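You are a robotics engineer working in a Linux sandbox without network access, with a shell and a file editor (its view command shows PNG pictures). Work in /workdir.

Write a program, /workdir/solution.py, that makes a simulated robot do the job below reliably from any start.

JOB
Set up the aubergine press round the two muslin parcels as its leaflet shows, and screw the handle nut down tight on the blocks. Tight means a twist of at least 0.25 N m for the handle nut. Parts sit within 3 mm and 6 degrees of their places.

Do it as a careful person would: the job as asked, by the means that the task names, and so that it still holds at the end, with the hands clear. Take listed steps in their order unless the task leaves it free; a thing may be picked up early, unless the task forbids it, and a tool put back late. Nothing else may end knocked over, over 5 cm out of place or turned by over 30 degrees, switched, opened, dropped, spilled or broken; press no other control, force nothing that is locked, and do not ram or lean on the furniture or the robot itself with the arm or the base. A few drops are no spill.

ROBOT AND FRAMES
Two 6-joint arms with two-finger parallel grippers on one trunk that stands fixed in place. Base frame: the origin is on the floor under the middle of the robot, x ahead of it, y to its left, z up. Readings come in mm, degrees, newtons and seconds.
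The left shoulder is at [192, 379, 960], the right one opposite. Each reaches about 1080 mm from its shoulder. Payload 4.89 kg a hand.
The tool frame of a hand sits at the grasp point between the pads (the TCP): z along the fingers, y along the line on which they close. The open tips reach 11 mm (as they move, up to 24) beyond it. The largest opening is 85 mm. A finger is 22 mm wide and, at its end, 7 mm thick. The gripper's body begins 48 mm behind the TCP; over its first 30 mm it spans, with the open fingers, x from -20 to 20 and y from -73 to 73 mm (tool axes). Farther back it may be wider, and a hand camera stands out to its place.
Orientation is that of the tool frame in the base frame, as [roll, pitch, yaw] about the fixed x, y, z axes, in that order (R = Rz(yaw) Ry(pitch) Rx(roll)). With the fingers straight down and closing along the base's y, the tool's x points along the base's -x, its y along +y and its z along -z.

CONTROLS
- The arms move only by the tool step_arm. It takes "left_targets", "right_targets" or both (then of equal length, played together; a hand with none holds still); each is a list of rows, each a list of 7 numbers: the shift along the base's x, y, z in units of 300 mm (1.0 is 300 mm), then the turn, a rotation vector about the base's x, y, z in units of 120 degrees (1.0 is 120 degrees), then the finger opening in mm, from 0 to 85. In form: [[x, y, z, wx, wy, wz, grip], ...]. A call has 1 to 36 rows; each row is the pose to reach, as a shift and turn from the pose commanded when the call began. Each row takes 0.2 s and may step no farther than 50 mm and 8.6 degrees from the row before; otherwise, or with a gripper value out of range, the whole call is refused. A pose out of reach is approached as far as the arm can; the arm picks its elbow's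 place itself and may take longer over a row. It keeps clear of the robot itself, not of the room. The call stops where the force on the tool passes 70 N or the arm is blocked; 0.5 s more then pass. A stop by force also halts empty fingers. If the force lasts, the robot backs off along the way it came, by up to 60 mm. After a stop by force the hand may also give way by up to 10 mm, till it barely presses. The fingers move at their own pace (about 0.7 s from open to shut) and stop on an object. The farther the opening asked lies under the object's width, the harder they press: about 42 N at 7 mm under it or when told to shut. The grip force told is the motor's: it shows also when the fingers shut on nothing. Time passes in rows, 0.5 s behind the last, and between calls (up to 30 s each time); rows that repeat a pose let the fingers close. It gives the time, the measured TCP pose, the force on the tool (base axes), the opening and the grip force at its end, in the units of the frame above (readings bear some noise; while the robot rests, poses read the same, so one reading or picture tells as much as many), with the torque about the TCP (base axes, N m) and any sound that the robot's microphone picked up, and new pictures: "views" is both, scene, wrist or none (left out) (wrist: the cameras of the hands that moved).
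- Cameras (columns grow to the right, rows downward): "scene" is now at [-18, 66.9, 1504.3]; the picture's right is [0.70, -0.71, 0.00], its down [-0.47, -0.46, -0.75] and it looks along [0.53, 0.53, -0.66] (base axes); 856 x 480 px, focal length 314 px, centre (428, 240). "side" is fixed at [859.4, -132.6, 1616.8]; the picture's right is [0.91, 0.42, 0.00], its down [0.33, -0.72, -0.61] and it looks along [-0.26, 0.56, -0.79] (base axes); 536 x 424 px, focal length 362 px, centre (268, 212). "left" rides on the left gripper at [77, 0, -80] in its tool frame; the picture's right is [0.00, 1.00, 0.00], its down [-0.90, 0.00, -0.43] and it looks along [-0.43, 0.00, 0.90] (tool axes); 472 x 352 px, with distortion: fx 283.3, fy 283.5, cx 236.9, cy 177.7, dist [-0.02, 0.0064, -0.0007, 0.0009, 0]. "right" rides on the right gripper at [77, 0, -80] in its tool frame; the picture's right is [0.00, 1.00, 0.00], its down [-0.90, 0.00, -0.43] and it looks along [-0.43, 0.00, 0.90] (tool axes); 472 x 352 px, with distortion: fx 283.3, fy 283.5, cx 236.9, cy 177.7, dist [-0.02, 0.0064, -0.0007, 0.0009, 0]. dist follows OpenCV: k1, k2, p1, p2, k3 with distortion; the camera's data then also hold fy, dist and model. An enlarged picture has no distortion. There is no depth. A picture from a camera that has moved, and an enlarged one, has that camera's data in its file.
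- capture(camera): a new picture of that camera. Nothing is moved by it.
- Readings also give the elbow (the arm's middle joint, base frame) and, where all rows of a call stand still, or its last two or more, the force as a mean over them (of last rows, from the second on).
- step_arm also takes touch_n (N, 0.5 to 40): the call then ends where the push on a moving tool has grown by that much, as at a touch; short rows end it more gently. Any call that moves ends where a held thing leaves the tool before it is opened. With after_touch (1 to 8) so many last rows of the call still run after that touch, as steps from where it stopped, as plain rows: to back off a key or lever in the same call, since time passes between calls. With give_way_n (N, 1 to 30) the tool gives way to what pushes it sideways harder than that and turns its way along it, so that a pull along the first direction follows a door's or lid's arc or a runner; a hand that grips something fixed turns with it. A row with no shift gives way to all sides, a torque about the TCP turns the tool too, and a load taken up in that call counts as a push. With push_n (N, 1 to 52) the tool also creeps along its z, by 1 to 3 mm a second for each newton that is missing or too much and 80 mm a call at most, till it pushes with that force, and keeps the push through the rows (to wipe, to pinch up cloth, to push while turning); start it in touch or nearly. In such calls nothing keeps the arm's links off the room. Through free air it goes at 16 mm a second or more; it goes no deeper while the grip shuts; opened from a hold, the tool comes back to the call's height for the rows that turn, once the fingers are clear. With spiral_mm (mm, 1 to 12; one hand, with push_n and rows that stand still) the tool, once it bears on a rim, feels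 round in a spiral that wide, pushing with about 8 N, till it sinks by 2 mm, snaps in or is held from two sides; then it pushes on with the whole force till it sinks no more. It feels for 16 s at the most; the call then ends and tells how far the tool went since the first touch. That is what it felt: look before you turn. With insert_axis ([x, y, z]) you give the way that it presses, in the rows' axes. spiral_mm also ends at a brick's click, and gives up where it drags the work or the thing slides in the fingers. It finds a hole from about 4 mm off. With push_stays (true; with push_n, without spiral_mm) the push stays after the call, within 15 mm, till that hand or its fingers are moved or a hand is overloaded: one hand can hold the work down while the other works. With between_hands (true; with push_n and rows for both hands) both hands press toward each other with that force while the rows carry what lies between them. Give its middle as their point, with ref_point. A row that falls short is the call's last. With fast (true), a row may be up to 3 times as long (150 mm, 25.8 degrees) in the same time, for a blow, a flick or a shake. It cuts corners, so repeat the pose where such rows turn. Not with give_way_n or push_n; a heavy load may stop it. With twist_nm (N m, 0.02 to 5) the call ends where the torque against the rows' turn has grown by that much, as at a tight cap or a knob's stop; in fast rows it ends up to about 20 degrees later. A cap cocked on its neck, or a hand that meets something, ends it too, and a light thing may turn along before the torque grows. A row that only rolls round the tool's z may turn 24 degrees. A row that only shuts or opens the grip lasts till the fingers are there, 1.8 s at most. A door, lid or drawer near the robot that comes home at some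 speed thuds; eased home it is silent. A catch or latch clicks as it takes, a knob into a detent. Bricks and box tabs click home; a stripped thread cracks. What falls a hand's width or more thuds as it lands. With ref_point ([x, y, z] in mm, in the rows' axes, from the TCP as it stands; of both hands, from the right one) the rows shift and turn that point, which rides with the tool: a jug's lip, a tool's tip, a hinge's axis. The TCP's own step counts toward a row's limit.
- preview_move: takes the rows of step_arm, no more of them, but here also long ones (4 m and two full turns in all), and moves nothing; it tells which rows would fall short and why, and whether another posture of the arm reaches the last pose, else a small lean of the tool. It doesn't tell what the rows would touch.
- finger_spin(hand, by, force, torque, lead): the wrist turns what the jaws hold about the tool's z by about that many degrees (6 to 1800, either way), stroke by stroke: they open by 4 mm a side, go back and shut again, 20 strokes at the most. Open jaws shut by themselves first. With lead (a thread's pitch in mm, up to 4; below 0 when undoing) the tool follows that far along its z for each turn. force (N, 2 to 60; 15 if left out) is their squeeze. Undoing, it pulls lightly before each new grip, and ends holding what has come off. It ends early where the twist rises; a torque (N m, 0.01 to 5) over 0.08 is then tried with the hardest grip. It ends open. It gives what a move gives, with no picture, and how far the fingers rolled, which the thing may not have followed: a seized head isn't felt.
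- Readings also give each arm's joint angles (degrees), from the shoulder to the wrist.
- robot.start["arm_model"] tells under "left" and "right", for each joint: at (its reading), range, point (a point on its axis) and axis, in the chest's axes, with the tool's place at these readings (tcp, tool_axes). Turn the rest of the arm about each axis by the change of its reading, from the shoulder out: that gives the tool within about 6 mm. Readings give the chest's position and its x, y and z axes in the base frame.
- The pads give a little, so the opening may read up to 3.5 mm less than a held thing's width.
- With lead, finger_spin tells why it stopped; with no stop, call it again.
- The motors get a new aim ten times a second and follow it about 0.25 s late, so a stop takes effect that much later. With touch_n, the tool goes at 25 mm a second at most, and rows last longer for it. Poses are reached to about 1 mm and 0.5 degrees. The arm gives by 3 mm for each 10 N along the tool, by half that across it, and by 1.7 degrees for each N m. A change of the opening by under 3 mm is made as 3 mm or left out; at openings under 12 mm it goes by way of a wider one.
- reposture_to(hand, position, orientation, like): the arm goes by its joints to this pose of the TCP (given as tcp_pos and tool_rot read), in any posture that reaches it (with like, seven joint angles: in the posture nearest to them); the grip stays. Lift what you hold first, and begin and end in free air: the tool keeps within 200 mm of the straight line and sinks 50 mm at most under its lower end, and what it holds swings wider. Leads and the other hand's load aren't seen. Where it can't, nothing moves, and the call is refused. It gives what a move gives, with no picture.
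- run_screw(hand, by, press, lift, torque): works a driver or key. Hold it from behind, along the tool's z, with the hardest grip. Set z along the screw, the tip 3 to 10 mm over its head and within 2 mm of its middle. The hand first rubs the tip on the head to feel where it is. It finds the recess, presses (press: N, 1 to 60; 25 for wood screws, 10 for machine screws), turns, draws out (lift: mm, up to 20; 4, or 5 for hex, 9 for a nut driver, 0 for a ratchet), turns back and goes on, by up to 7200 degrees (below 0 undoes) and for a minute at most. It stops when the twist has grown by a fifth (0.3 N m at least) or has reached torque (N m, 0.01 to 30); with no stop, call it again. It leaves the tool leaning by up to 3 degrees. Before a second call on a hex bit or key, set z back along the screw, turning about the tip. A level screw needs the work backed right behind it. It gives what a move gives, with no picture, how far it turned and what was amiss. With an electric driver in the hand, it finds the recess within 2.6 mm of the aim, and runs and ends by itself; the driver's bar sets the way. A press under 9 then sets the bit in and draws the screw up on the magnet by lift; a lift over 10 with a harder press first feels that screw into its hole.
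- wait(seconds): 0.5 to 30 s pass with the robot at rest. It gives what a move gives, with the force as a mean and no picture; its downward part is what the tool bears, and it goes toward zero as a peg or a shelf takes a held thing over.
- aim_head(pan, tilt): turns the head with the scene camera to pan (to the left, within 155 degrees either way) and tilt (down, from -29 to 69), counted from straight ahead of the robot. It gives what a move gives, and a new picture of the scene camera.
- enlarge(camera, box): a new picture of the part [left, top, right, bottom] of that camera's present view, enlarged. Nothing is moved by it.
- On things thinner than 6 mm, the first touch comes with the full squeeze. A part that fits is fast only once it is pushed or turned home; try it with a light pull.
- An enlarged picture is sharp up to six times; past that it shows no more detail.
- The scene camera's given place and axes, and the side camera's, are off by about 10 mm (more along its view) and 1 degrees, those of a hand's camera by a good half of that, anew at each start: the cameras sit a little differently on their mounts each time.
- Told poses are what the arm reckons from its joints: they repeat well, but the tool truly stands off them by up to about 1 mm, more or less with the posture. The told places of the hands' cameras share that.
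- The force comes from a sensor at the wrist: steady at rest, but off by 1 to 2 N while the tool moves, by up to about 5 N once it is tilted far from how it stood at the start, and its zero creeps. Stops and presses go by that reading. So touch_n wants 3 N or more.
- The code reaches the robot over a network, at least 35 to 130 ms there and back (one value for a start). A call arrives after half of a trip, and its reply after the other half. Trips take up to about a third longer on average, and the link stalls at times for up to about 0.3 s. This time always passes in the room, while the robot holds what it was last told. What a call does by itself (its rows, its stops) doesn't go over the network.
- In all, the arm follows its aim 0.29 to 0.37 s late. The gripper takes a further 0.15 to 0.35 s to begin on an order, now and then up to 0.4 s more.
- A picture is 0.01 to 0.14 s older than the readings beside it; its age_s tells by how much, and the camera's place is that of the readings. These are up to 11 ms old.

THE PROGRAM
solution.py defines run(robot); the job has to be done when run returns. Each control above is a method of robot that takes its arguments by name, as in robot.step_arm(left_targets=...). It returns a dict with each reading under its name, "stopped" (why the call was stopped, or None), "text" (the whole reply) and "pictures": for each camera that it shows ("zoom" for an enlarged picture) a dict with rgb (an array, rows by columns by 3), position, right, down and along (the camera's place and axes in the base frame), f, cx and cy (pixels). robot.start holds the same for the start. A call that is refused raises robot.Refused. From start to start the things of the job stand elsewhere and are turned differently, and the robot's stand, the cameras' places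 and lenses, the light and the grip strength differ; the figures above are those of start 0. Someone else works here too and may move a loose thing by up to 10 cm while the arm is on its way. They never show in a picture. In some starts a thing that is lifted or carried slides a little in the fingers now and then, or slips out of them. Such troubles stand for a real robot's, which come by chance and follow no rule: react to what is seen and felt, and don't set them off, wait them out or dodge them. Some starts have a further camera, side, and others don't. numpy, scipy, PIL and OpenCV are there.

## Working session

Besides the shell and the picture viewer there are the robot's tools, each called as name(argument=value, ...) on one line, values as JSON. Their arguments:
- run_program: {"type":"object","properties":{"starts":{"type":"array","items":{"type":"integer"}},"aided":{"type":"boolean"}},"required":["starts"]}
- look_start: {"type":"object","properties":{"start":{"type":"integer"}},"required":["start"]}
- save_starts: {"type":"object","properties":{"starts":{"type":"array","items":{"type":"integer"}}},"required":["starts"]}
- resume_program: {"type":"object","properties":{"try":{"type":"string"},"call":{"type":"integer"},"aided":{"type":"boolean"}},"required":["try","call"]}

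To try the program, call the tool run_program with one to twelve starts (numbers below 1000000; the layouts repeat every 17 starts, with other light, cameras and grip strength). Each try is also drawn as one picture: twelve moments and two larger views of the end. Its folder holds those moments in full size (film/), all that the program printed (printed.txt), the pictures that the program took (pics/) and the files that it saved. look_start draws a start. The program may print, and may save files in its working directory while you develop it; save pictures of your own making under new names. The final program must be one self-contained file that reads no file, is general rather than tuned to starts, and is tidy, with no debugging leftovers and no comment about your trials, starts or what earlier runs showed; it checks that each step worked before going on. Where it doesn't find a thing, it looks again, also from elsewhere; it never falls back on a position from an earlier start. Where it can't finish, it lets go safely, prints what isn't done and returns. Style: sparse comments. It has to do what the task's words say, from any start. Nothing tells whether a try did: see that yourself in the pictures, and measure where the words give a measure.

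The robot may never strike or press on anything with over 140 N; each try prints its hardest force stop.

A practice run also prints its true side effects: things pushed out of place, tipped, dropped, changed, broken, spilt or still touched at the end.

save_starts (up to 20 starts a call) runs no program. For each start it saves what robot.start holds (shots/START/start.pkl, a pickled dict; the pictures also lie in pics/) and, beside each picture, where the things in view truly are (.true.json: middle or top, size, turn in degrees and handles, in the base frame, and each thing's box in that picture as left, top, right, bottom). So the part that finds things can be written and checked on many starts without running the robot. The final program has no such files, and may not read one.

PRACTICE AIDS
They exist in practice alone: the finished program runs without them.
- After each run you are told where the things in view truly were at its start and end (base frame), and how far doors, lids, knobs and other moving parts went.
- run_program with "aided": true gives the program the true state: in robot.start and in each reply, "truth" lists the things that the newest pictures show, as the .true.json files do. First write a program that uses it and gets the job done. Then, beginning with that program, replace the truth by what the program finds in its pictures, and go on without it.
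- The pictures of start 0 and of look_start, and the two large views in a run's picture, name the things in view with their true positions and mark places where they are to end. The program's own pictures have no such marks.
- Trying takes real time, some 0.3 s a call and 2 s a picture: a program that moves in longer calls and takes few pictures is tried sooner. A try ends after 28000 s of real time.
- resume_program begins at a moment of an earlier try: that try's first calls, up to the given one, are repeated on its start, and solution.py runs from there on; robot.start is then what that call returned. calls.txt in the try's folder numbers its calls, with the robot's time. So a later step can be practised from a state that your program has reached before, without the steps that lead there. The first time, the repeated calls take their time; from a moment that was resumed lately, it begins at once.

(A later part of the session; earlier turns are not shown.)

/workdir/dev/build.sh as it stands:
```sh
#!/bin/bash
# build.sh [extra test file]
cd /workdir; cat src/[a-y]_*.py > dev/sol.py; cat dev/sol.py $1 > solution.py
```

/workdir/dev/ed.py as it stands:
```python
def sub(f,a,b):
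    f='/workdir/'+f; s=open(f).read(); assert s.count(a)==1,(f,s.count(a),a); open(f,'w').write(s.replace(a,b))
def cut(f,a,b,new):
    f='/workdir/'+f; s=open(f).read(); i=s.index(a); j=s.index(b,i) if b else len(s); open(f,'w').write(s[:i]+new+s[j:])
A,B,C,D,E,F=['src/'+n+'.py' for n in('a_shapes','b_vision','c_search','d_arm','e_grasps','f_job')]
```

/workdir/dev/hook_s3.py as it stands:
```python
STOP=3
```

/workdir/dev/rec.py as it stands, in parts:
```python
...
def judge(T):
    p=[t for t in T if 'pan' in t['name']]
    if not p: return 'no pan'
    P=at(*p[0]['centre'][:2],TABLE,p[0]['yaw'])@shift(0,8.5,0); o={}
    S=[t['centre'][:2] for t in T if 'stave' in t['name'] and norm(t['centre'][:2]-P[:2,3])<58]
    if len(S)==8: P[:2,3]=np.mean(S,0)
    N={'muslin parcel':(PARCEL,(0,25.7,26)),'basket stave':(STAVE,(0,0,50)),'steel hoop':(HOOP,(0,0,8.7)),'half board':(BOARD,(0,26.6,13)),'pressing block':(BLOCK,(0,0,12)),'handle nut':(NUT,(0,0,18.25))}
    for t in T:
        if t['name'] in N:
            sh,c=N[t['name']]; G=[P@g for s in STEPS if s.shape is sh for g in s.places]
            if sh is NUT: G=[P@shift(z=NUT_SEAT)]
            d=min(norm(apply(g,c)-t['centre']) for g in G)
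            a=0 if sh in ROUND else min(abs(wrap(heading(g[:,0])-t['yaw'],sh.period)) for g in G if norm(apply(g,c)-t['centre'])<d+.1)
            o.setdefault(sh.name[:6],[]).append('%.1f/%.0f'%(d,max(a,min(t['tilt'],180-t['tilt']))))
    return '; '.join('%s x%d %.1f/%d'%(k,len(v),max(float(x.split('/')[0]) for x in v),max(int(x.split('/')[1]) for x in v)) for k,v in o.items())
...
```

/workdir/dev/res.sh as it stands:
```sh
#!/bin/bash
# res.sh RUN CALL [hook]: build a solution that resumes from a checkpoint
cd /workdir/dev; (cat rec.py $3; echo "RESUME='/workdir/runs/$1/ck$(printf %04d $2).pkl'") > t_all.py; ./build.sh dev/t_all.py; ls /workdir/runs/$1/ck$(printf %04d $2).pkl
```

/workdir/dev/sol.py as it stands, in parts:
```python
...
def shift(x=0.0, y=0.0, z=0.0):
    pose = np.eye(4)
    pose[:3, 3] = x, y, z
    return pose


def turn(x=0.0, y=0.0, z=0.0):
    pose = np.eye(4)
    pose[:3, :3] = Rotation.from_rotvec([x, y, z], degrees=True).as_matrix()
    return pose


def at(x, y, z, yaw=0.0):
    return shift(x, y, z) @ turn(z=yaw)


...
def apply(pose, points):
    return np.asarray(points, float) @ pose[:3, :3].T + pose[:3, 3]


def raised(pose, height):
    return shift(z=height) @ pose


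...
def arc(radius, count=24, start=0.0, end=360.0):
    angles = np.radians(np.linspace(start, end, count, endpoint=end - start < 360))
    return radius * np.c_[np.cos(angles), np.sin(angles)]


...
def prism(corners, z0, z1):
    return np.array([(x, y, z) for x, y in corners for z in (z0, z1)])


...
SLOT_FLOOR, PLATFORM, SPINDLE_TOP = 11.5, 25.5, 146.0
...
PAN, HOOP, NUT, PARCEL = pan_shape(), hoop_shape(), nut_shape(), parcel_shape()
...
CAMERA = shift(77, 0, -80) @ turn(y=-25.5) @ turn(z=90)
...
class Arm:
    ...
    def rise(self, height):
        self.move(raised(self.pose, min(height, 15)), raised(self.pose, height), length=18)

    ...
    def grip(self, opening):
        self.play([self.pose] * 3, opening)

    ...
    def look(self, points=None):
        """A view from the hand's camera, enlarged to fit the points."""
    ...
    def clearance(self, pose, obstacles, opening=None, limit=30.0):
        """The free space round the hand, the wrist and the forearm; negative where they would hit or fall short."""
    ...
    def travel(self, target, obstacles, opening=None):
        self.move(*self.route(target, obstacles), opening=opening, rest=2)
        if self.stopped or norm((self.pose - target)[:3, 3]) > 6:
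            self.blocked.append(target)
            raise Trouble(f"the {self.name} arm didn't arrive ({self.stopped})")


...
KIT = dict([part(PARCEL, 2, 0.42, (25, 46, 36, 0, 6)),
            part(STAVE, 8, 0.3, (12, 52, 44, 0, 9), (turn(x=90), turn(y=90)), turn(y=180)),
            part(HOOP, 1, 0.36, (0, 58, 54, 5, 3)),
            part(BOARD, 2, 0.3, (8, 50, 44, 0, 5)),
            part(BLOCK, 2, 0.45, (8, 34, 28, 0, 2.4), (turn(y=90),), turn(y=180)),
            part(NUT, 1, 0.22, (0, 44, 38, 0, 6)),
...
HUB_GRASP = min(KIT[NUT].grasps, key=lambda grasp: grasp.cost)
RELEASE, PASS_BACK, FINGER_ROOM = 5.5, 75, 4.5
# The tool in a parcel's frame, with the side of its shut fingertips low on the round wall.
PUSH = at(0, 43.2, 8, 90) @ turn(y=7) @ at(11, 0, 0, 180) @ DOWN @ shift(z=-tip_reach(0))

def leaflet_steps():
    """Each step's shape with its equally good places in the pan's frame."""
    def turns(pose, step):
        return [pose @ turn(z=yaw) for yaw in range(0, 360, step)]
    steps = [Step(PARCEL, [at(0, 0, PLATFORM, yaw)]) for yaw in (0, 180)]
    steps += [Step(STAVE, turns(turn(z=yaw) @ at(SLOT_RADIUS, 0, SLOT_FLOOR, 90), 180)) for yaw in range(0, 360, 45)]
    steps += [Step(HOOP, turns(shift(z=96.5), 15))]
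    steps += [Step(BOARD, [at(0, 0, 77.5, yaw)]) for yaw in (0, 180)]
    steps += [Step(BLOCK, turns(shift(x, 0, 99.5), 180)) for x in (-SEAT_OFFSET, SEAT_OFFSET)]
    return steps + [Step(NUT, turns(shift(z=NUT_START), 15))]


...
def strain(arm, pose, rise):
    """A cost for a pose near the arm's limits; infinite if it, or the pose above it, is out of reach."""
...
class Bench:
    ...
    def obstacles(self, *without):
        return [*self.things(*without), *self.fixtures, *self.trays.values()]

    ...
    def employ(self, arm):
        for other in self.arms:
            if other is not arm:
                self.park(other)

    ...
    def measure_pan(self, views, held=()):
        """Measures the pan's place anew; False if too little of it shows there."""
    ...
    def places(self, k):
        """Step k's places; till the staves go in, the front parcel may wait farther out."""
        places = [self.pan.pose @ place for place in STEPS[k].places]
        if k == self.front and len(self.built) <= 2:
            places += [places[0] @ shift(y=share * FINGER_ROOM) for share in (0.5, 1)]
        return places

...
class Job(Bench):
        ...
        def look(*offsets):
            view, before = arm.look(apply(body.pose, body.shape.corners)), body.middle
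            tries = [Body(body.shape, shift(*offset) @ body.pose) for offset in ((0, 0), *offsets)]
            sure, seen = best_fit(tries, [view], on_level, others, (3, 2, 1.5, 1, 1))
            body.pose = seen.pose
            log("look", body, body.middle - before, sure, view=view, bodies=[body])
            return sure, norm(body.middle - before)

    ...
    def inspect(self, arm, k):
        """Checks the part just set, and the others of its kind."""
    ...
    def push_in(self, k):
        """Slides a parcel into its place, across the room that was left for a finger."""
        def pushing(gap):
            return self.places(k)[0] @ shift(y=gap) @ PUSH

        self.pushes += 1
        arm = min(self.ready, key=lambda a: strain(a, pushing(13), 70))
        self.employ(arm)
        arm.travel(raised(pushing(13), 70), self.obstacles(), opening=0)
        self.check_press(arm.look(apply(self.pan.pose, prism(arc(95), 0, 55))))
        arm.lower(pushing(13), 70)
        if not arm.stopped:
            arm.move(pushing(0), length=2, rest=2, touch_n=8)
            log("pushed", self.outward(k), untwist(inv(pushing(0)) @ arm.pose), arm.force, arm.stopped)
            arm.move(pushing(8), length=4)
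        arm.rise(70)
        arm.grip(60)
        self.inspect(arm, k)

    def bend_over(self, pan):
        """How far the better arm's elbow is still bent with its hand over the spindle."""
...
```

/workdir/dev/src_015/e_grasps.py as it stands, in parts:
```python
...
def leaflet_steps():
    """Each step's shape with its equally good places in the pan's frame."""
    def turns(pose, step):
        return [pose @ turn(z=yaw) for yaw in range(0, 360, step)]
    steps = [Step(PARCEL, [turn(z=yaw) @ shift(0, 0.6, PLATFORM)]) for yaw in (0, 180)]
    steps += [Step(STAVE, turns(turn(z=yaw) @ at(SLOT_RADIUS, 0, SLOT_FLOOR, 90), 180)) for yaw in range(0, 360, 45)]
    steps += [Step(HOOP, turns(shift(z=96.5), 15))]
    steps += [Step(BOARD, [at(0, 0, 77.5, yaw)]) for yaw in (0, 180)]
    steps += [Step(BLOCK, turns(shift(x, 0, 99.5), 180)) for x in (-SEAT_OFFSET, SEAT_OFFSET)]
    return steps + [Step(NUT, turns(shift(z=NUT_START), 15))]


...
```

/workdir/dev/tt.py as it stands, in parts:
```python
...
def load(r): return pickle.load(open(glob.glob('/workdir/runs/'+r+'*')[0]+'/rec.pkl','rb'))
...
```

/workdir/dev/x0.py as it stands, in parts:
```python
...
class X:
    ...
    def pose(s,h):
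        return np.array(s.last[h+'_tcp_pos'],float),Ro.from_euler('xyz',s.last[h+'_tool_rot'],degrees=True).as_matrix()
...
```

```bash
cd /workdir/dev; python3 - <<'E'
import json
T=json.load(open('../shots/0/pics/000_side.true.json'))
print({k:v for k,v in T.items() if k!='things'})
for t in T['things']:
    if 'stave' not in t['name']: print(t)
E
cat > hook_top.py <<'E'
def drive(J):
    a=J.arms[1]; J.employ(a)
    best=None
    for yaw in range(0,360,90):
        cam=J.pan.pose@at(0,0,290,yaw)@turn(x=180)
        p=cam@inv(a.mount)@inv(CAMERA)
        s=strain(a,p,0)
        if a.clearance(p,J.obstacles(),85)>15 and (best is None or s<best[0]): best=s,p,yaw
    a.travel(best[1],J.obstacles(),opening=85)
    v=a.look(); J.measure_pan([a.look(apply(J.pan.pose,prism(arc(95),0,30)))])
    pickle.dump((v.pose,v.f,v.centre,J.pan.pose),open('top.pkl','wb')); print(best[2], inv(J.pan.pose)@v.pose)
E
ls ../runs/043_start56/ck* | head -4; ./res.sh 043_start56 42 hook_top.py
```

```text
{'time_s': 0.0}
{'name': 'red press pan', 'centre': [696.0, 438.0, 813.0], 'size': [173.0, 190.0, 146.0], 'yaw': -39.0, 'tilt': 0, 'foot_top_z': [740.0, 886.0], 'box': [262, 206, 326, 261]}
{'name': 'steel hoop', 'centre': [477.0, 570.0, 754.0], 'size': [134.0, 134.0, 19.0], 'yaw': -125.0, 'tilt': 0, 'foot_top_z': [745.0, 764.0], 'box': [224, 167, 265, 201]}
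{'name': 'muslin parcel', 'centre': [907.0, 367.0, 771.0], 'size': [86.0, 36.0, 52.0], 'yaw': -43.0, 'tilt': 0, 'foot_top_z': [745.0, 797.0], 'box': [345, 266, 370, 301]}
{'name': 'half board', 'centre': [860.0, 316.0, 758.0], 'size': [90.0, 38.0, 26.0], 'yaw': -43.0, 'tilt': 0, 'foot_top_z': [745.0, 771.0], 'box': [321, 280, 344, 313]}
{'name': 'pressing block', 'centre': [741.0, 234.0, 757.0], 'size': [20.0, 72.0, 24.0], 'yaw': 141.0, 'tilt': 0, 'foot_top_z': [745.0, 769.0], 'box': [267, 293, 295, 315]}
{'name': 'muslin parcel', 'centre': [992.0, 287.0, 771.0], 'size': [86.0, 36.0, 52.0], 'yaw': -43.0, 'tilt': 0, 'foot_top_z': [745.0, 797.0], 'box': [369, 305, 398, 342]}
{'name': 'half board', 'centre': [945.0, 237.0, 758.0], 'size': [90.0, 38.0, 26.0], 'yaw': -43.0, 'tilt': 0, 'foot_top_z': [745.0, 771.0], 'box': [343, 320, 370, 357]}
{'name': 'pressing block', 'centre': [804.0, 230.0, 757.0], 'size': [20.0, 72.0, 24.0], 'yaw': -43.0, 'tilt': 0, 'foot_top_z': [745.0, 769.0], 'box': [289, 304, 319, 325]}
../runs/043_start56/ck0000.pkl
../runs/043_start56/ck0028.pkl
../runs/043_start56/ck0042.pkl
../runs/043_start56/ck0056.pkl
/workdir/runs/043_start56/ck0042.pkl
```

```bash
cd /workdir/dev; python3 - <<'E'
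from ed import *
sub(E,"at(0, 0, PLATFORM, yaw)","turn(z=yaw) @ shift(0, 0.6, PLATFORM)")
sub(E,"FINGER_ROOM = 5.5, 75, 4.5","FINGER_ROOM = 5.5, 75, 4")
sub(E,"at(0, 43.2, 8, 90)","at(0, 43.4, 8, 90)")
sub(F,'''        arm.rise(70)
        arm.grip(60)
        self.inspect(arm, k)
''','''        arm.rise(70)
        outlooks = [raised(self.places(k)[0] @ grasp.pose, 60) for grasp in KIT[PARCEL].grasps if grasp.cost < 2]
        arm.travel(min(outlooks, key=lambda pose: strain(arm, pose, 0)), self.obstacles(), opening=40)
        self.inspect(arm, k)
''')
sub('dev/rec.py',"            if sh is NUT: G=","            if sh is PARCEL: G=[g@shift(0,-.6,0) for g in G]\n            if sh is NUT: G=")
E
cat rec.py hook_s3.py > t_all.py; ./build.sh dev/t_all.py; python3 - <<'E'
from sol import *
for g in KIT[PARCEL].grasps:
    if g.cost<2: print(g.cost, g.pose[:3,3].round(), g.pose[:3,0].round(2), g.pose[:3,2].round(2))
E
```

```text
1.2 [-24.  25.  47.] [-0.98  0.   -0.21] [ 0.21  0.   -0.98]
1.2 [-24.  25.  47.] [0.98 0.   0.21] [ 0.21  0.   -0.98]
1.2 [24. 25. 47.] [-0.98  0.    0.21] [-0.21  0.   -0.98]
1.2 [24. 25. 47.] [ 0.98  0.   -0.21] [-0.21  0.   -0.98]
```

```bash
cd /workdir/dev; ./build.sh dev/rec.py; cp -r ../src src_044
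```

```text
(no output)
```

run_program(starts=[58,59,60,61,62,63,64,65,66,67,68,69])

```text
start 58: the program ran to its end; ended at 878 s after 414 calls; force stops 0; side effects: none; picture: runs/044_start58/film.png
truly, at the start (base frame, mm): red press pan middle [829.0, -71.0, 813.0], turned -102.0 degrees; basket stave middle [885.0, 270.0, 795.0], turned 174.0 degrees; basket stave middle [883.0, 239.0, 795.0], turned -176.0 degrees; basket stave middle [887.0, 122.0, 795.0], turned 116.0 degrees; basket stave middle [724.0, 81.0, 795.0], turned -172.0 degrees; basket stave middle [951.0, 102.0, 795.0], turned -93.0 degrees; basket stave middle [1029.0, 231.0, 746.0], turned 58.0 degrees; basket stave middle [848.0, 76.0, 795.0], turned 176.0 degrees; basket stave middle [880.0, 177.0, 795.0], turned -113.0 degrees; steel hoop middle [762.0, 229.0, 754.0], turned -111.0 degrees; muslin parcel middle [885.0, -273.0, 771.0], turned -82.0 degrees; half board middle [826.0, -284.0, 758.0], turned -92.0 degrees; pressing block middle [733.0, -224.0, 757.0], turned -91.0 degrees; muslin parcel middle [892.0, -402.0, 771.0], turned -92.0 degrees; half board middle [823.0, -400.0, 758.0], turned -92.0 degrees; pressing block middle [744.0, -337.0, 757.0], turned 58.0 degrees
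truly, at the end (base frame, mm): red press pan middle [829.0, -71.0, 813.0], turned -102.0 degrees; basket stave middle [793.0, -102.0, 802.0], turned 122.0 degrees; basket stave middle [785.0, -61.0, 802.0], turned 77.0 degrees; basket stave middle [849.0, -20.0, 802.0], turned 168.0 degrees; basket stave middle [826.0, -125.0, 802.0], turned 167.0 degrees; basket stave middle [809.0, -27.0, 802.0], turned -147.0 degrees; basket stave middle [867.0, -119.0, 802.0], turned 33.0 degrees; basket stave middle [891.0, -85.0, 802.0], turned -103.0 degrees; basket stave middle [883.0, -43.0, 802.0], turned 122.0 degrees; steel hoop middle [838.0, -73.0, 845.0], turned 147.0 degrees; muslin parcel middle [863.0, -78.0, 792.0], turned -102.0 degrees; half board middle [864.0, -78.0, 831.0], turned -103.0 degrees; pressing block middle [842.0, -56.0, 852.0], turned -102.0 degrees; muslin parcel middle [813.0, -67.0, 792.0], turned 77.0 degrees; half board middle [813.0, -67.0, 831.0], turned 77.0 degrees; pressing block middle [834.0, -91.0, 852.0], turned 78.0 degrees
tight [] 16 t=878 ['a parcel seems to sit wrong']

start 59: the program ran to its end; ended at 884 s after 424 calls; force stops 0; side effects: none; picture: runs/044_start59/film.png
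truly, at the start (base frame, mm): red press pan middle [779.0, -114.0, 813.0], turned 92.0 degrees; basket stave middle [988.0, 227.0, 790.0], turned 74.0 degrees; basket stave middle [850.0, 180.0, 795.0], turned -90.0 degrees; basket stave middle [882.0, 240.0, 795.0], turned -54.0 degrees; basket stave middle [762.0, 245.0, 795.0], turned -131.0 degrees; basket stave middle [717.0, 243.0, 795.0], turned 180.0 degrees; basket stave middle [942.0, 247.0, 795.0], turned -97.0 degrees; basket stave middle [881.0, 137.0, 795.0], turned -153.0 degrees; basket stave middle [920.0, 60.0, 795.0], turned -90.0 degrees; steel hoop middle [720.0, 110.0, 754.0], turned -16.0 degrees; muslin parcel middle [890.0, -331.0, 771.0], turned -87.0 degrees; half board middle [826.0, -307.0, 758.0], turned -69.0 degrees; pressing block middle [718.0, -305.0, 757.0], turned -87.0 degrees; muslin parcel middle [895.0, -447.0, 771.0], turned -87.0 degrees; half board middle [826.0, -450.0, 758.0], turned -87.0 degrees; pressing block middle [703.0, -390.0, 757.0], turned -86.0 degrees
truly, at the end (base frame, mm): red press pan middle [779.0, -114.0, 813.0], turned 92.0 degrees; basket stave middle [824.0, -112.0, 802.0], turned -89.0 degrees; basket stave middle [768.0, -60.0, 802.0], turned -179.0 degrees; basket stave middle [733.0, -153.0, 802.0], turned -44.0 degrees; basket stave middle [717.0, -115.0, 802.0], turned 92.0 degrees; basket stave middle [731.0, -77.0, 802.0], turned 47.0 degrees; basket stave middle [807.0, -75.0, 802.0], turned 137.0 degrees; basket stave middle [809.0, -151.0, 802.0], turned -133.0 degrees; basket stave middle [772.0, -168.0, 802.0], turned 2.0 degrees; steel hoop middle [770.0, -114.0, 845.0], turned -135.0 degrees; muslin parcel middle [796.0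, -113.0, 792.0], turned -89.0 degrees; half board middle [744.0, -114.0, 831.0], turned 92.0 degrees; pressing block middle [771.0, -131.0, 852.0], turned -90.0 degrees; muslin parcel middle [745.0, -115.0, 792.0], turned 91.0 degrees; half board middle [797.0, -113.0, 831.0], turned -89.0 degrees; pressing block middle [771.0, -97.0, 852.0], turned 89.0 degrees
tight [] 16 t=884 []

start 60: the program ran to its end; ended at 878 s after 421 calls; force stops 0; side effects: none; picture: runs/044_start60/film.png
truly, at the start (base frame, mm): red press pan middle [760.0, -67.0, 813.0], turned 101.0 degrees; basket stave middle [892.0, 215.0, 795.0], turned 135.0 degrees; basket stave middle [850.0, 230.0, 795.0], turned -90.0 degrees; basket stave middle [850.0, 170.0, 795.0], turned -90.0 degrees; basket stave middle [947.0, 157.0, 795.0], turned -123.0 degrees; basket stave middle [938.0, 281.0, 795.0], turned 90.0 degrees; basket stave middle [751.0, 103.0, 795.0], turned 42.0 degrees; basket stave middle [798.0, 87.0, 795.0], turned 37.0 degrees; basket stave middle [891.0, 165.0, 795.0], turned 118.0 degrees; steel hoop middle [721.0, 218.0, 754.0], turned -102.0 degrees; muslin parcel middle [883.0, -293.0, 771.0], turned -91.0 degrees; half board middle [813.0, -292.0, 758.0], turned -91.0 degrees; pressing block middle [713.0, -256.0, 757.0], turned -91.0 degrees; muslin parcel middle [881.0, -409.0, 771.0], turned -91.0 degrees; half board middle [811.0, -408.0, 758.0], turned -91.0 degrees; pressing block middle [712.0, -308.0, 757.0], turned -91.0 degrees
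truly, at the end (base frame, mm): red press pan middle [760.0, -67.0, 813.0], turned 101.0 degrees; basket stave middle [698.0, -79.0, 802.0], turned 101.0 degrees; basket stave middle [721.0, -114.0, 802.0], turned 146.0 degrees; basket stave middle [781.0, -24.0, 802.0], turned 147.0 degrees; basket stave middle [762.0, -122.0, 802.0], turned -169.0 degrees; basket stave middle [706.0, -39.0, 802.0], turned -124.0 degrees; basket stave middle [796.0, -100.0, 802.0], turned 56.0 degrees; basket stave middle [740.0, -16.0, 802.0], turned 12.0 degrees; basket stave middle [803.0, -58.0, 802.0], turned 101.0 degrees; steel hoop middle [750.0, -70.0, 845.0], turned -76.0 degrees; muslin parcel middle [726.0, -74.0, 792.0], turned 102.0 degrees; half board middle [725.0, -74.0, 831.0], turned 101.0 degrees; pressing block middle [754.0, -86.0, 852.0], turned 101.0 degrees; muslin parcel middle [776.0, -64.0, 792.0], turned -78.0 degrees; half board middle [776.0, -64.0, 831.0], turned -79.0 degrees; pressing block middle [749.0, -51.0, 852.0], turned -81.0 degrees
tight [] 16 t=878 []

start 61: the program ran to its end; ended at 840 s after 390 calls; force stops 0; side effects: none; picture: runs/044_start61/film.png
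truly, at the start (base frame, mm): red press pan middle [832.0, -106.0, 813.0], turned 88.0 degrees; basket stave middle [734.0, 49.0, 795.0], turned 156.0 degrees; basket stave middle [813.0, 250.0, 795.0], turned -21.0 degrees; basket stave middle [789.0, 50.0, 795.0], turned 106.0 degrees; basket stave middle [841.0, 57.0, 795.0], turned -92.0 degrees; basket stave middle [918.0, 234.0, 795.0], turned -92.0 degrees; basket stave middle [766.0, 258.0, 795.0], turned 14.0 degrees; basket stave middle [866.0, 107.0, 795.0], turned 74.0 degrees; basket stave middle [911.0, 54.0, 795.0], turned -92.0 degrees; steel hoop middle [732.0, 151.0, 754.0], turned -92.0 degrees; muslin parcel middle [919.0, -305.0, 771.0], turned -111.0 degrees; half board middle [839.0, -319.0, 758.0], turned -94.0 degrees; pressing block middle [748.0, -298.0, 757.0], turned -35.0 degrees; muslin parcel middle [901.0, -440.0, 771.0], turned -94.0 degrees; half board middle [832.0, -435.0, 758.0], turned -94.0 degrees; pressing block middle [725.0, -363.0, 757.0], turned 85.0 degrees
truly, at the end (base frame, mm): red press pan middle [832.0, -106.0, 813.0], turned 88.0 degrees; basket stave middle [859.0, -145.0, 802.0], turned -137.0 degrees; basket stave middle [826.0, -51.0, 802.0], turned -3.0 degrees; basket stave middle [876.0, -108.0, 802.0], turned 88.0 degrees; basket stave middle [769.0, -103.0, 802.0], turned -93.0 degrees; basket stave middle [863.0, -69.0, 802.0], turned -47.0 degrees; basket stave middle [787.0, -66.0, 802.0], turned 43.0 degrees; basket stave middle [783.0, -142.0, 802.0], turned 133.0 degrees; basket stave middle [820.0, -160.0, 802.0], turned -2.0 degrees; steel hoop middle [823.0, -106.0, 845.0], turned -109.0 degrees; muslin parcel middle [797.0, -104.0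, 792.0], turned 88.0 degrees; half board middle [850.0, -106.0, 831.0], turned -93.0 degrees; pressing block middle [826.0, -88.0, 852.0], turned 86.0 degrees; muslin parcel middle [848.0, -106.0, 792.0], turned -92.0 degrees; half board middle [797.0, -104.0, 831.0], turned 87.0 degrees; pressing block middle [823.0, -122.0, 852.0], turned -93.0 degrees
tight [] 16 t=840 []

start 62: the program ran to its end; ended at 872 s after 420 calls; force stops 0; side effects: none; picture: runs/044_start62/film.png
truly, at the start (base frame, mm): red press pan middle [764.0, -6.0, 813.0], turned 91.0 degrees; basket stave middle [799.0, 355.0, 795.0], turned 18.0 degrees; basket stave middle [883.0, 205.0, 795.0], turned -26.0 degrees; basket stave middle [946.0, 174.0, 795.0], turned -123.0 degrees; basket stave middle [850.0, 160.0, 795.0], turned -90.0 degrees; basket stave middle [990.0, 262.0, 790.0], turned 128.0 degrees; basket stave middle [895.0, 303.0, 795.0], turned 112.0 degrees; basket stave middle [889.0, 243.0, 795.0], turned -4.0 degrees; basket stave middle [896.0, 136.0, 795.0], turned -67.0 degrees; steel hoop middle [738.0, 229.0, 754.0], turned -148.0 degrees; muslin parcel middle [888.0, -238.0, 771.0], turned -94.0 degrees; half board middle [831.0, -219.0, 758.0], turned -85.0 degrees; pressing block middle [720.0, -193.0, 757.0], turned -94.0 degrees; muslin parcel middle [880.0, -354.0, 771.0], turned -94.0 degrees; half board middle [810.0, -349.0, 758.0], turned -94.0 degrees; pressing block middle [716.0, -245.0, 757.0], turned -94.0 degrees
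truly, at the end (base frame, mm): red press pan middle [764.0, -6.0, 813.0], turned 91.0 degrees; basket stave middle [701.0, -8.0, 802.0], turned -89.0 degrees; basket stave middle [809.0, -5.0, 802.0], turned -88.0 degrees; basket stave middle [794.0, -44.0, 802.0], turned -134.0 degrees; basket stave middle [718.0, -45.0, 802.0], turned 136.0 degrees; basket stave middle [753.0, 47.0, 802.0], turned -179.0 degrees; basket stave middle [716.0, 30.0, 802.0], turned -134.0 degrees; basket stave middle [791.0, 32.0, 802.0], turned -44.0 degrees; basket stave middle [756.0, -60.0, 802.0], turned 2.0 degrees; steel hoop middle [754.0, -6.0, 845.0], turned 124.0 degrees; muslin parcel middle [780.0, -6.0, 792.0], turned -88.0 degrees; half board middle [729.0, -7.0, 831.0], turned 91.0 degrees; pressing block middle [756.0, -24.0, 852.0], turned -89.0 degrees; muslin parcel middle [729.0, -8.0, 792.0], turned 92.0 degrees; half board middle [782.0, -6.0, 831.0], turned -89.0 degrees; pressing block middle [755.0, 10.0, 852.0], turned 91.0 degrees
tight [] 16 t=872 ['a parcel seems to sit wrong']

start 63: the program ran to its end; ended at 889 s after 427 calls; force stops 0; side effects: none; picture: runs/044_start63/film.png
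truly, at the start (base frame, mm): red press pan middle [750.0, -60.0, 813.0], turned -81.0 degrees; basket stave middle [827.0, 175.0, 795.0], turned -79.0 degrees; basket stave middle [888.0, 261.0, 795.0], turned 80.0 degrees; basket stave middle [987.0, 265.0, 790.0], turned -44.0 degrees; basket stave middle [769.0, 303.0, 795.0], turned -124.0 degrees; basket stave middle [920.0, 290.0, 795.0], turned -90.0 degrees; basket stave middle [952.0, 194.0, 795.0], turned 98.0 degrees; basket stave middle [689.0, 85.0, 795.0], turned -141.0 degrees; basket stave middle [886.0, 83.0, 795.0], turned 20.0 degrees; steel hoop middle [737.0, 200.0, 754.0], turned -90.0 degrees; muslin parcel middle [889.0, -272.0, 771.0], turned 99.0 degrees; half board middle [809.0, -268.0, 758.0], turned -88.0 degrees; pressing block middle [678.0, -235.0, 757.0], turned 75.0 degrees; muslin parcel middle [882.0, -382.0, 771.0], turned -88.0 degrees; half board middle [813.0, -384.0, 758.0], turned -88.0 degrees; pressing block middle [683.0, -286.0, 757.0], turned 100.0 degrees
truly, at the end (base frame, mm): red press pan middle [750.0, -60.0, 813.0], turned -81.0 degrees; basket stave middle [751.0, -6.0, 802.0], turned 9.0 degrees; basket stave middle [706.0, -67.0, 802.0], turned -81.0 degrees; basket stave middle [813.0, -50.0, 802.0], turned -81.0 degrees; basket stave middle [716.0, -28.0, 802.0], turned -127.0 degrees; basket stave middle [727.0, -103.0, 802.0], turned 144.0 degrees; basket stave middle [767.0, -112.0, 802.0], turned -172.0 degrees; basket stave middle [803.0, -91.0, 802.0], turned -127.0 degrees; basket stave middle [791.0, -15.0, 802.0], turned -36.0 degrees; steel hoop middle [759.0, -58.0, 845.0], turned -156.0 degrees; muslin parcel middle [784.0, -56.0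, 792.0], turned -81.0 degrees; half board middle [785.0, -55.0, 831.0], turned -81.0 degrees; pressing block middle [756.0, -41.0, 852.0], turned -81.0 degrees; muslin parcel middle [733.0, -63.0, 792.0], turned 99.0 degrees; half board middle [733.0, -63.0, 831.0], turned 98.0 degrees; pressing block middle [763.0, -75.0, 852.0], turned 99.0 degrees
tight [] 16 t=889 []

start 64: the program ran to its end; ended at 1061 s after 477 calls; force stops 0; side effects: none; picture: runs/044_start64/film.png
truly, at the start (base frame, mm): red press pan middle [830.0, -111.0, 813.0], turned 82.0 degrees; basket stave middle [896.0, 183.0, 795.0], turned -112.0 degrees; basket stave middle [884.0, 109.0, 795.0], turned -132.0 degrees; basket stave middle [737.0, 246.0, 795.0], turned -102.0 degrees; basket stave middle [710.0, 43.0, 795.0], turned -152.0 degrees; basket stave middle [920.0, 240.0, 795.0], turned -90.0 degrees; basket stave middle [824.0, 211.0, 795.0], turned -85.0 degrees; basket stave middle [988.0, 224.0, 790.0], turned -135.0 degrees; basket stave middle [949.0, 47.0, 795.0], turned 96.0 degrees; steel hoop middle [737.0, 150.0, 754.0], turned -90.0 degrees; muslin parcel middle [876.0, -306.0, 771.0], turned -89.0 degrees; half board middle [807.0, -307.0, 758.0], turned -89.0 degrees; pressing block middle [705.0, -275.0, 757.0], turned -89.0 degrees; muslin parcel middle [878.0, -422.0, 771.0], turned -89.0 degrees; half board middle [809.0, -423.0, 758.0], turned -89.0 degrees; pressing block middle [706.0, -327.0, 757.0], turned -89.0 degrees
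truly, at the end (base frame, mm): red press pan middle [830.0, -111.0, 813.0], turned 82.0 degrees; basket stave middle [829.0, -56.0, 802.0], turned 172.0 degrees; basket stave middle [854.0, -153.0, 802.0], turned -143.0 degrees; basket stave middle [788.0, -67.0, 802.0], turned 37.0 degrees; basket stave middle [874.0, -117.0, 802.0], turned 82.0 degrees; basket stave middle [778.0, -142.0, 802.0], turned -53.0 degrees; basket stave middle [768.0, -103.0, 802.0], turned 82.0 degrees; basket stave middle [814.0, -163.0, 802.0], turned 173.0 degrees; basket stave middle [864.0, -77.0, 802.0], turned 127.0 degrees; steel hoop middle [821.0, -110.0, 845.0], turned -68.0 degrees; muslin parcel middle [846.0, -113.0, 792.0], turned -98.0 degrees; half board middle [796.0, -106.0, 831.0], turned 82.0 degrees; pressing block middle [820.0, -127.0, 852.0], turned -97.0 degrees; muslin parcel middle [796.0, -106.0, 792.0], turned 83.0 degrees; half board middle [847.0, -113.0, 831.0], turned -98.0 degrees; pressing block middle [824.0, -93.0, 852.0], turned -98.0 degrees
tight [] 16 t=1061 ['a parcel seems to sit wrong', 'the stave slipped out', "the right arm didn't arrive (stopped in row "]

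start 65: the program ran to its end; ended at 998 s after 468 calls; force stops 0; side effects: none; picture: runs/044_start65/film.png
truly, at the start (base frame, mm): red press pan middle [763.0, -63.0, 813.0], turned -8.0 degrees; basket stave middle [834.0, 302.0, 795.0], turned -88.0 degrees; basket stave middle [989.0, 216.0, 790.0], turned -129.0 degrees; basket stave middle [803.0, 115.0, 795.0], turned 45.0 degrees; basket stave middle [744.0, 102.0, 795.0], turned 151.0 degrees; basket stave middle [989.0, 270.0, 790.0], turned 176.0 degrees; basket stave middle [907.0, 245.0, 795.0], turned -88.0 degrees; basket stave middle [883.0, 105.0, 795.0], turned -71.0 degrees; basket stave middle [938.0, 132.0, 795.0], turned 73.0 degrees; steel hoop middle [725.0, 208.0, 754.0], turned -88.0 degrees; muslin parcel middle [902.0, -282.0, 771.0], turned -87.0 degrees; half board middle [832.0, -285.0, 758.0], turned -87.0 degrees; pressing block middle [667.0, -318.0, 757.0], turned 175.0 degrees; muslin parcel middle [908.0, -408.0, 771.0], turned -75.0 degrees; half board middle [837.0, -401.0, 758.0], turned -87.0 degrees; pressing block middle [731.0, -323.0, 757.0], turned 148.0 degrees
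truly, at the end (base frame, mm): red press pan middle [763.0, -63.0, 813.0], turned -8.0 degrees; basket stave middle [711.0, -46.0, 802.0], turned 82.0 degrees; basket stave middle [796.0, -97.0, 802.0], turned -143.0 degrees; basket stave middle [772.0, -1.0, 802.0], turned -8.0 degrees; basket stave middle [731.0, -11.0, 802.0], turned -143.0 degrees; basket stave middle [807.0, -22.0, 802.0], turned 127.0 degrees; basket stave middle [721.0, -86.0, 802.0], turned 127.0 degrees; basket stave middle [756.0, -108.0, 802.0], turned -8.0 degrees; basket stave middle [817.0, -62.0, 802.0], turned 82.0 degrees; steel hoop middle [764.0, -54.0, 845.0], turned 129.0 degrees; muslin parcel middle [768.0, -29.0, 792.0], turned -9.0 degrees; half board middle [768.0, -28.0, 831.0], turned -8.0 degrees; pressing block middle [747.0, -52.0, 852.0], turned 172.0 degrees; muslin parcel middle [760.0, -79.0, 792.0], turned 171.0 degrees; half board middle [760.0, -82.0, 831.0], turned 172.0 degrees; pressing block middle [781.0, -58.0, 852.0], turned 171.0 degrees
tight [] 16 t=998 ['a parcel seems to sit wrong', "the right arm didn't arrive (stopped in row "]

start 66: the program ran to its end; ended at 919 s after 443 calls; force stops 0; side effects: none; picture: runs/044_start66/film.png
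truly, at the start (base frame, mm): red press pan middle [859.0, -28.0, 813.0], turned -179.0 degrees; basket stave middle [841.0, 323.0, 795.0], turned -88.0 degrees; basket stave middle [885.0, 263.0, 795.0], turned -88.0 degrees; basket stave middle [944.0, 192.0, 795.0], turned -76.0 degrees; basket stave middle [877.0, 157.0, 795.0], turned 114.0 degrees; basket stave middle [879.0, 208.0, 795.0], turned -83.0 degrees; basket stave middle [987.0, 271.0, 790.0], turned -90.0 degrees; basket stave middle [915.0, 205.0, 795.0], turned -88.0 degrees; basket stave middle [766.0, 127.0, 795.0], turned -64.0 degrees; steel hoop middle [728.0, 254.0, 754.0], turned 106.0 degrees; muslin parcel middle [882.0, -242.0, 771.0], turned -89.0 degrees; half board middle [813.0, -242.0, 758.0], turned -89.0 degrees; pressing block middle [711.0, -209.0, 757.0], turned -89.0 degrees; muslin parcel middle [883.0, -358.0, 771.0], turned -89.0 degrees; half board middle [814.0, -358.0, 758.0], turned -89.0 degrees; pressing block middle [712.0, -261.0, 757.0], turned -89.0 degrees
truly, at the end (base frame, mm): red press pan middle [822.0, -28.0, 813.0], turned 165.0 degrees; basket stave middle [774.0, -63.0, 802.0], turned 121.0 degrees; basket stave middle [768.0, -23.0, 802.0], turned 75.0 degrees; basket stave middle [833.0, 16.0, 802.0], turned -15.0 degrees; basket stave middle [806.0, -88.0, 802.0], turned 165.0 degrees; basket stave middle [867.0, -8.0, 802.0], turned -60.0 degrees; basket stave middle [873.0, -50.0, 802.0], turned -105.0 degrees; basket stave middle [793.0, 11.0, 802.0], turned 31.0 degrees; basket stave middle [847.0, -83.0, 802.0], turned -149.0 degrees; steel hoop middle [821.0, -36.0, 845.0], turned -89.0 degrees; muslin parcel middle [813.0, -60.0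, 792.0], turned 165.0 degrees; half board middle [815.0, -61.0, 831.0], turned 166.0 degrees; pressing block middle [839.0, -41.0, 852.0], turned 167.0 degrees; muslin parcel middle [826.0, -11.0, 792.0], turned -14.0 degrees; half board middle [827.0, -11.0, 831.0], turned -14.0 degrees; pressing block middle [804.0, -32.0, 852.0], turned -14.0 degrees
tight [] 16 t=919 ['a parcel seems to sit wrong']

start 67: the program ran to its end; ended at 1171 s after 525 calls; force stops 0; side effects: none; picture: runs/044_start67/film.png
truly, at the start (base frame, mm): red press pan middle [737.0, -79.0, 813.0], turned -91.0 degrees; basket stave middle [872.0, 250.0, 795.0], turned 95.0 degrees; basket stave middle [779.0, 78.0, 795.0], turned -23.0 degrees; basket stave middle [739.0, 284.0, 795.0], turned 116.0 degrees; basket stave middle [681.0, 77.0, 795.0], turned 147.0 degrees; basket stave middle [984.0, 253.0, 790.0], turned -90.0 degrees; basket stave middle [863.0, 180.0, 795.0], turned -37.0 degrees; basket stave middle [796.0, 282.0, 795.0], turned -138.0 degrees; basket stave middle [864.0, 106.0, 795.0], turned 95.0 degrees; steel hoop middle [699.0, 177.0, 754.0], turned -1.0 degrees; muslin parcel middle [895.0, -286.0, 771.0], turned -91.0 degrees; half board middle [826.0, -285.0, 758.0], turned -91.0 degrees; pressing block middle [725.0, -250.0, 757.0], turned -91.0 degrees; muslin parcel middle [894.0, -402.0, 771.0], turned -91.0 degrees; half board middle [825.0, -401.0, 758.0], turned -91.0 degrees; pressing block middle [724.0, -302.0, 757.0], turned -91.0 degrees
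truly, at the end (base frame, mm): red press pan middle [737.0, -79.0, 813.0], turned -91.0 degrees; basket stave middle [706.0, -116.0, 802.0], turned 134.0 degrees; basket stave middle [782.0, -118.0, 802.0], turned 44.0 degrees; basket stave middle [747.0, -25.0, 802.0], turned 179.0 degrees; basket stave middle [799.0, -79.0, 802.0], turned -91.0 degrees; basket stave middle [745.0, -133.0, 802.0], turned 179.0 degrees; basket stave middle [708.0, -40.0, 802.0], turned 44.0 degrees; basket stave middle [692.0, -79.0, 802.0], turned 89.0 degrees; basket stave middle [784.0, -42.0, 802.0], turned 134.0 degrees; steel hoop middle [745.0, -79.0, 845.0], turned -3.0 degrees; muslin parcel middle [771.0, -78.0, 792.0], turned -91.0 degrees; half board middle [772.0, -79.0, 831.0], turned -91.0 degrees; pressing block middle [745.0, -97.0, 852.0], turned -91.0 degrees; muslin parcel middle [719.0, -79.0, 792.0], turned 90.0 degrees; half board middle [720.0, -78.0, 831.0], turned 89.0 degrees; pressing block middle [747.0, -61.0, 852.0], turned -92.0 degrees
tight [] 16 t=1171 ["the right arm didn't arrive (stopped in row ", 'the stave slipped out', 'the half board slipped out']

start 68: the program ran to its end; ended at 1002 s after 451 calls; force stops 0; side effects: none; picture: runs/044_start68/film.png
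truly, at the start (base frame, mm): red press pan middle [696.0, 439.0, 813.0], turned -39.0 degrees; basket stave middle [398.0, 667.0, 795.0], turned 91.0 degrees; basket stave middle [563.0, 682.0, 795.0], turned 152.0 degrees; basket stave middle [547.0, 644.0, 795.0], turned -41.0 degrees; basket stave middle [541.0, 496.0, 795.0], turned -124.0 degrees; basket stave middle [573.0, 823.0, 790.0], turned -137.0 degrees; basket stave middle [504.0, 728.0, 795.0], turned 27.0 degrees; basket stave middle [626.0, 773.0, 790.0], turned -141.0 degrees; basket stave middle [638.0, 657.0, 795.0], turned -41.0 degrees; steel hoop middle [477.0, 570.0, 754.0], turned -125.0 degrees; muslin parcel middle [907.0, 367.0, 771.0], turned -43.0 degrees; half board middle [860.0, 316.0, 758.0], turned -43.0 degrees; pressing block middle [741.0, 234.0, 757.0], turned 141.0 degrees; muslin parcel middle [992.0, 288.0, 771.0], turned -43.0 degrees; half board middle [944.0, 237.0, 758.0], turned -43.0 degrees; pressing block middle [804.0, 230.0, 757.0], turned -43.0 degrees
truly, at the end (base frame, mm): red press pan middle [696.0, 439.0, 813.0], turned -39.0 degrees; basket stave middle [667.0, 404.0, 802.0], turned -39.0 degrees; basket stave middle [696.0, 499.0, 802.0], turned -174.0 degrees; basket stave middle [743.0, 411.0, 802.0], turned -129.0 degrees; basket stave middle [756.0, 450.0, 802.0], turned -85.0 degrees; basket stave middle [707.0, 391.0, 802.0], turned -174.0 degrees; basket stave middle [648.0, 440.0, 802.0], turned -85.0 degrees; basket stave middle [660.0, 479.0, 802.0], turned -130.0 degrees; basket stave middle [735.0, 487.0, 802.0], turned 141.0 degrees; steel hoop middle [702.0, 446.0, 845.0], turned 61.0 degrees; muslin parcel middle [685.0, 425.0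, 792.0], turned 140.0 degrees; half board middle [719.0, 466.0, 831.0], turned -40.0 degrees; pressing block middle [716.0, 435.0, 852.0], turned 140.0 degrees; muslin parcel middle [718.0, 465.0, 792.0], turned -40.0 degrees; half board middle [685.0, 424.0, 831.0], turned 140.0 degrees; pressing block middle [690.0, 457.0, 852.0], turned -40.0 degrees
tight [] 16 t=1002 ["the left arm didn't arrive (stopped in row 6"]

start 69: the program ran to its end; ended at 839 s after 405 calls; force stops 0; side effects: none; picture: runs/044_start69/film.png
truly, at the start (base frame, mm): red press pan middle [761.0, -116.0, 813.0], turned -88.0 degrees; basket stave middle [796.0, 260.0, 795.0], turned -51.0 degrees; basket stave middle [832.0, 177.0, 795.0], turned -91.0 degrees; basket stave middle [729.0, 259.0, 795.0], turned 60.0 degrees; basket stave middle [735.0, 33.0, 795.0], turned -36.0 degrees; basket stave middle [871.0, 174.0, 795.0], turned -175.0 degrees; basket stave middle [984.0, 184.0, 790.0], turned -88.0 degrees; basket stave middle [862.0, 227.0, 795.0], turned -106.0 degrees; basket stave middle [871.0, 27.0, 795.0], turned -12.0 degrees; steel hoop middle [718.0, 149.0, 754.0], turned -91.0 degrees; muslin parcel middle [879.0, -318.0, 771.0], turned -89.0 degrees; half board middle [810.0, -319.0, 758.0], turned -89.0 degrees; pressing block middle [708.0, -287.0, 757.0], turned -89.0 degrees; muslin parcel middle [881.0, -433.0, 771.0], turned -89.0 degrees; half board middle [812.0, -435.0, 758.0], turned -89.0 degrees; pressing block middle [709.0, -339.0, 757.0], turned -89.0 degrees
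truly, at the end (base frame, mm): red press pan middle [761.0, -116.0, 813.0], turned -88.0 degrees; basket stave middle [730.0, -79.0, 802.0], turned 46.0 degrees; basket stave middle [768.0, -62.0, 802.0], turned -178.0 degrees; basket stave middle [823.0, -115.0, 802.0], turned 92.0 degrees; basket stave middle [809.0, -153.0, 802.0], turned 46.0 degrees; basket stave middle [807.0, -77.0, 802.0], turned 137.0 degrees; basket stave middle [715.0, -118.0, 802.0], turned -89.0 degrees; basket stave middle [732.0, -155.0, 802.0], turned -43.0 degrees; basket stave middle [771.0, -170.0, 802.0], turned 1.0 degrees; steel hoop middle [770.0, -116.0, 845.0], turned 90.0 degrees; muslin parcel middle [744.0, -117.0, 792.0], turned 93.0 degrees; half board middle [797.0, -115.0, 831.0], turned -89.0 degrees; pressing block middle [770.0, -98.0, 852.0], turned 91.0 degrees; muslin parcel middle [795.0, -115.0, 792.0], turned -88.0 degrees; half board middle [742.0, -116.0, 831.0], turned 91.0 degrees; pressing block middle [770.0, -133.0, 852.0], turned -90.0 degrees
tight [] 16 t=839 []
```

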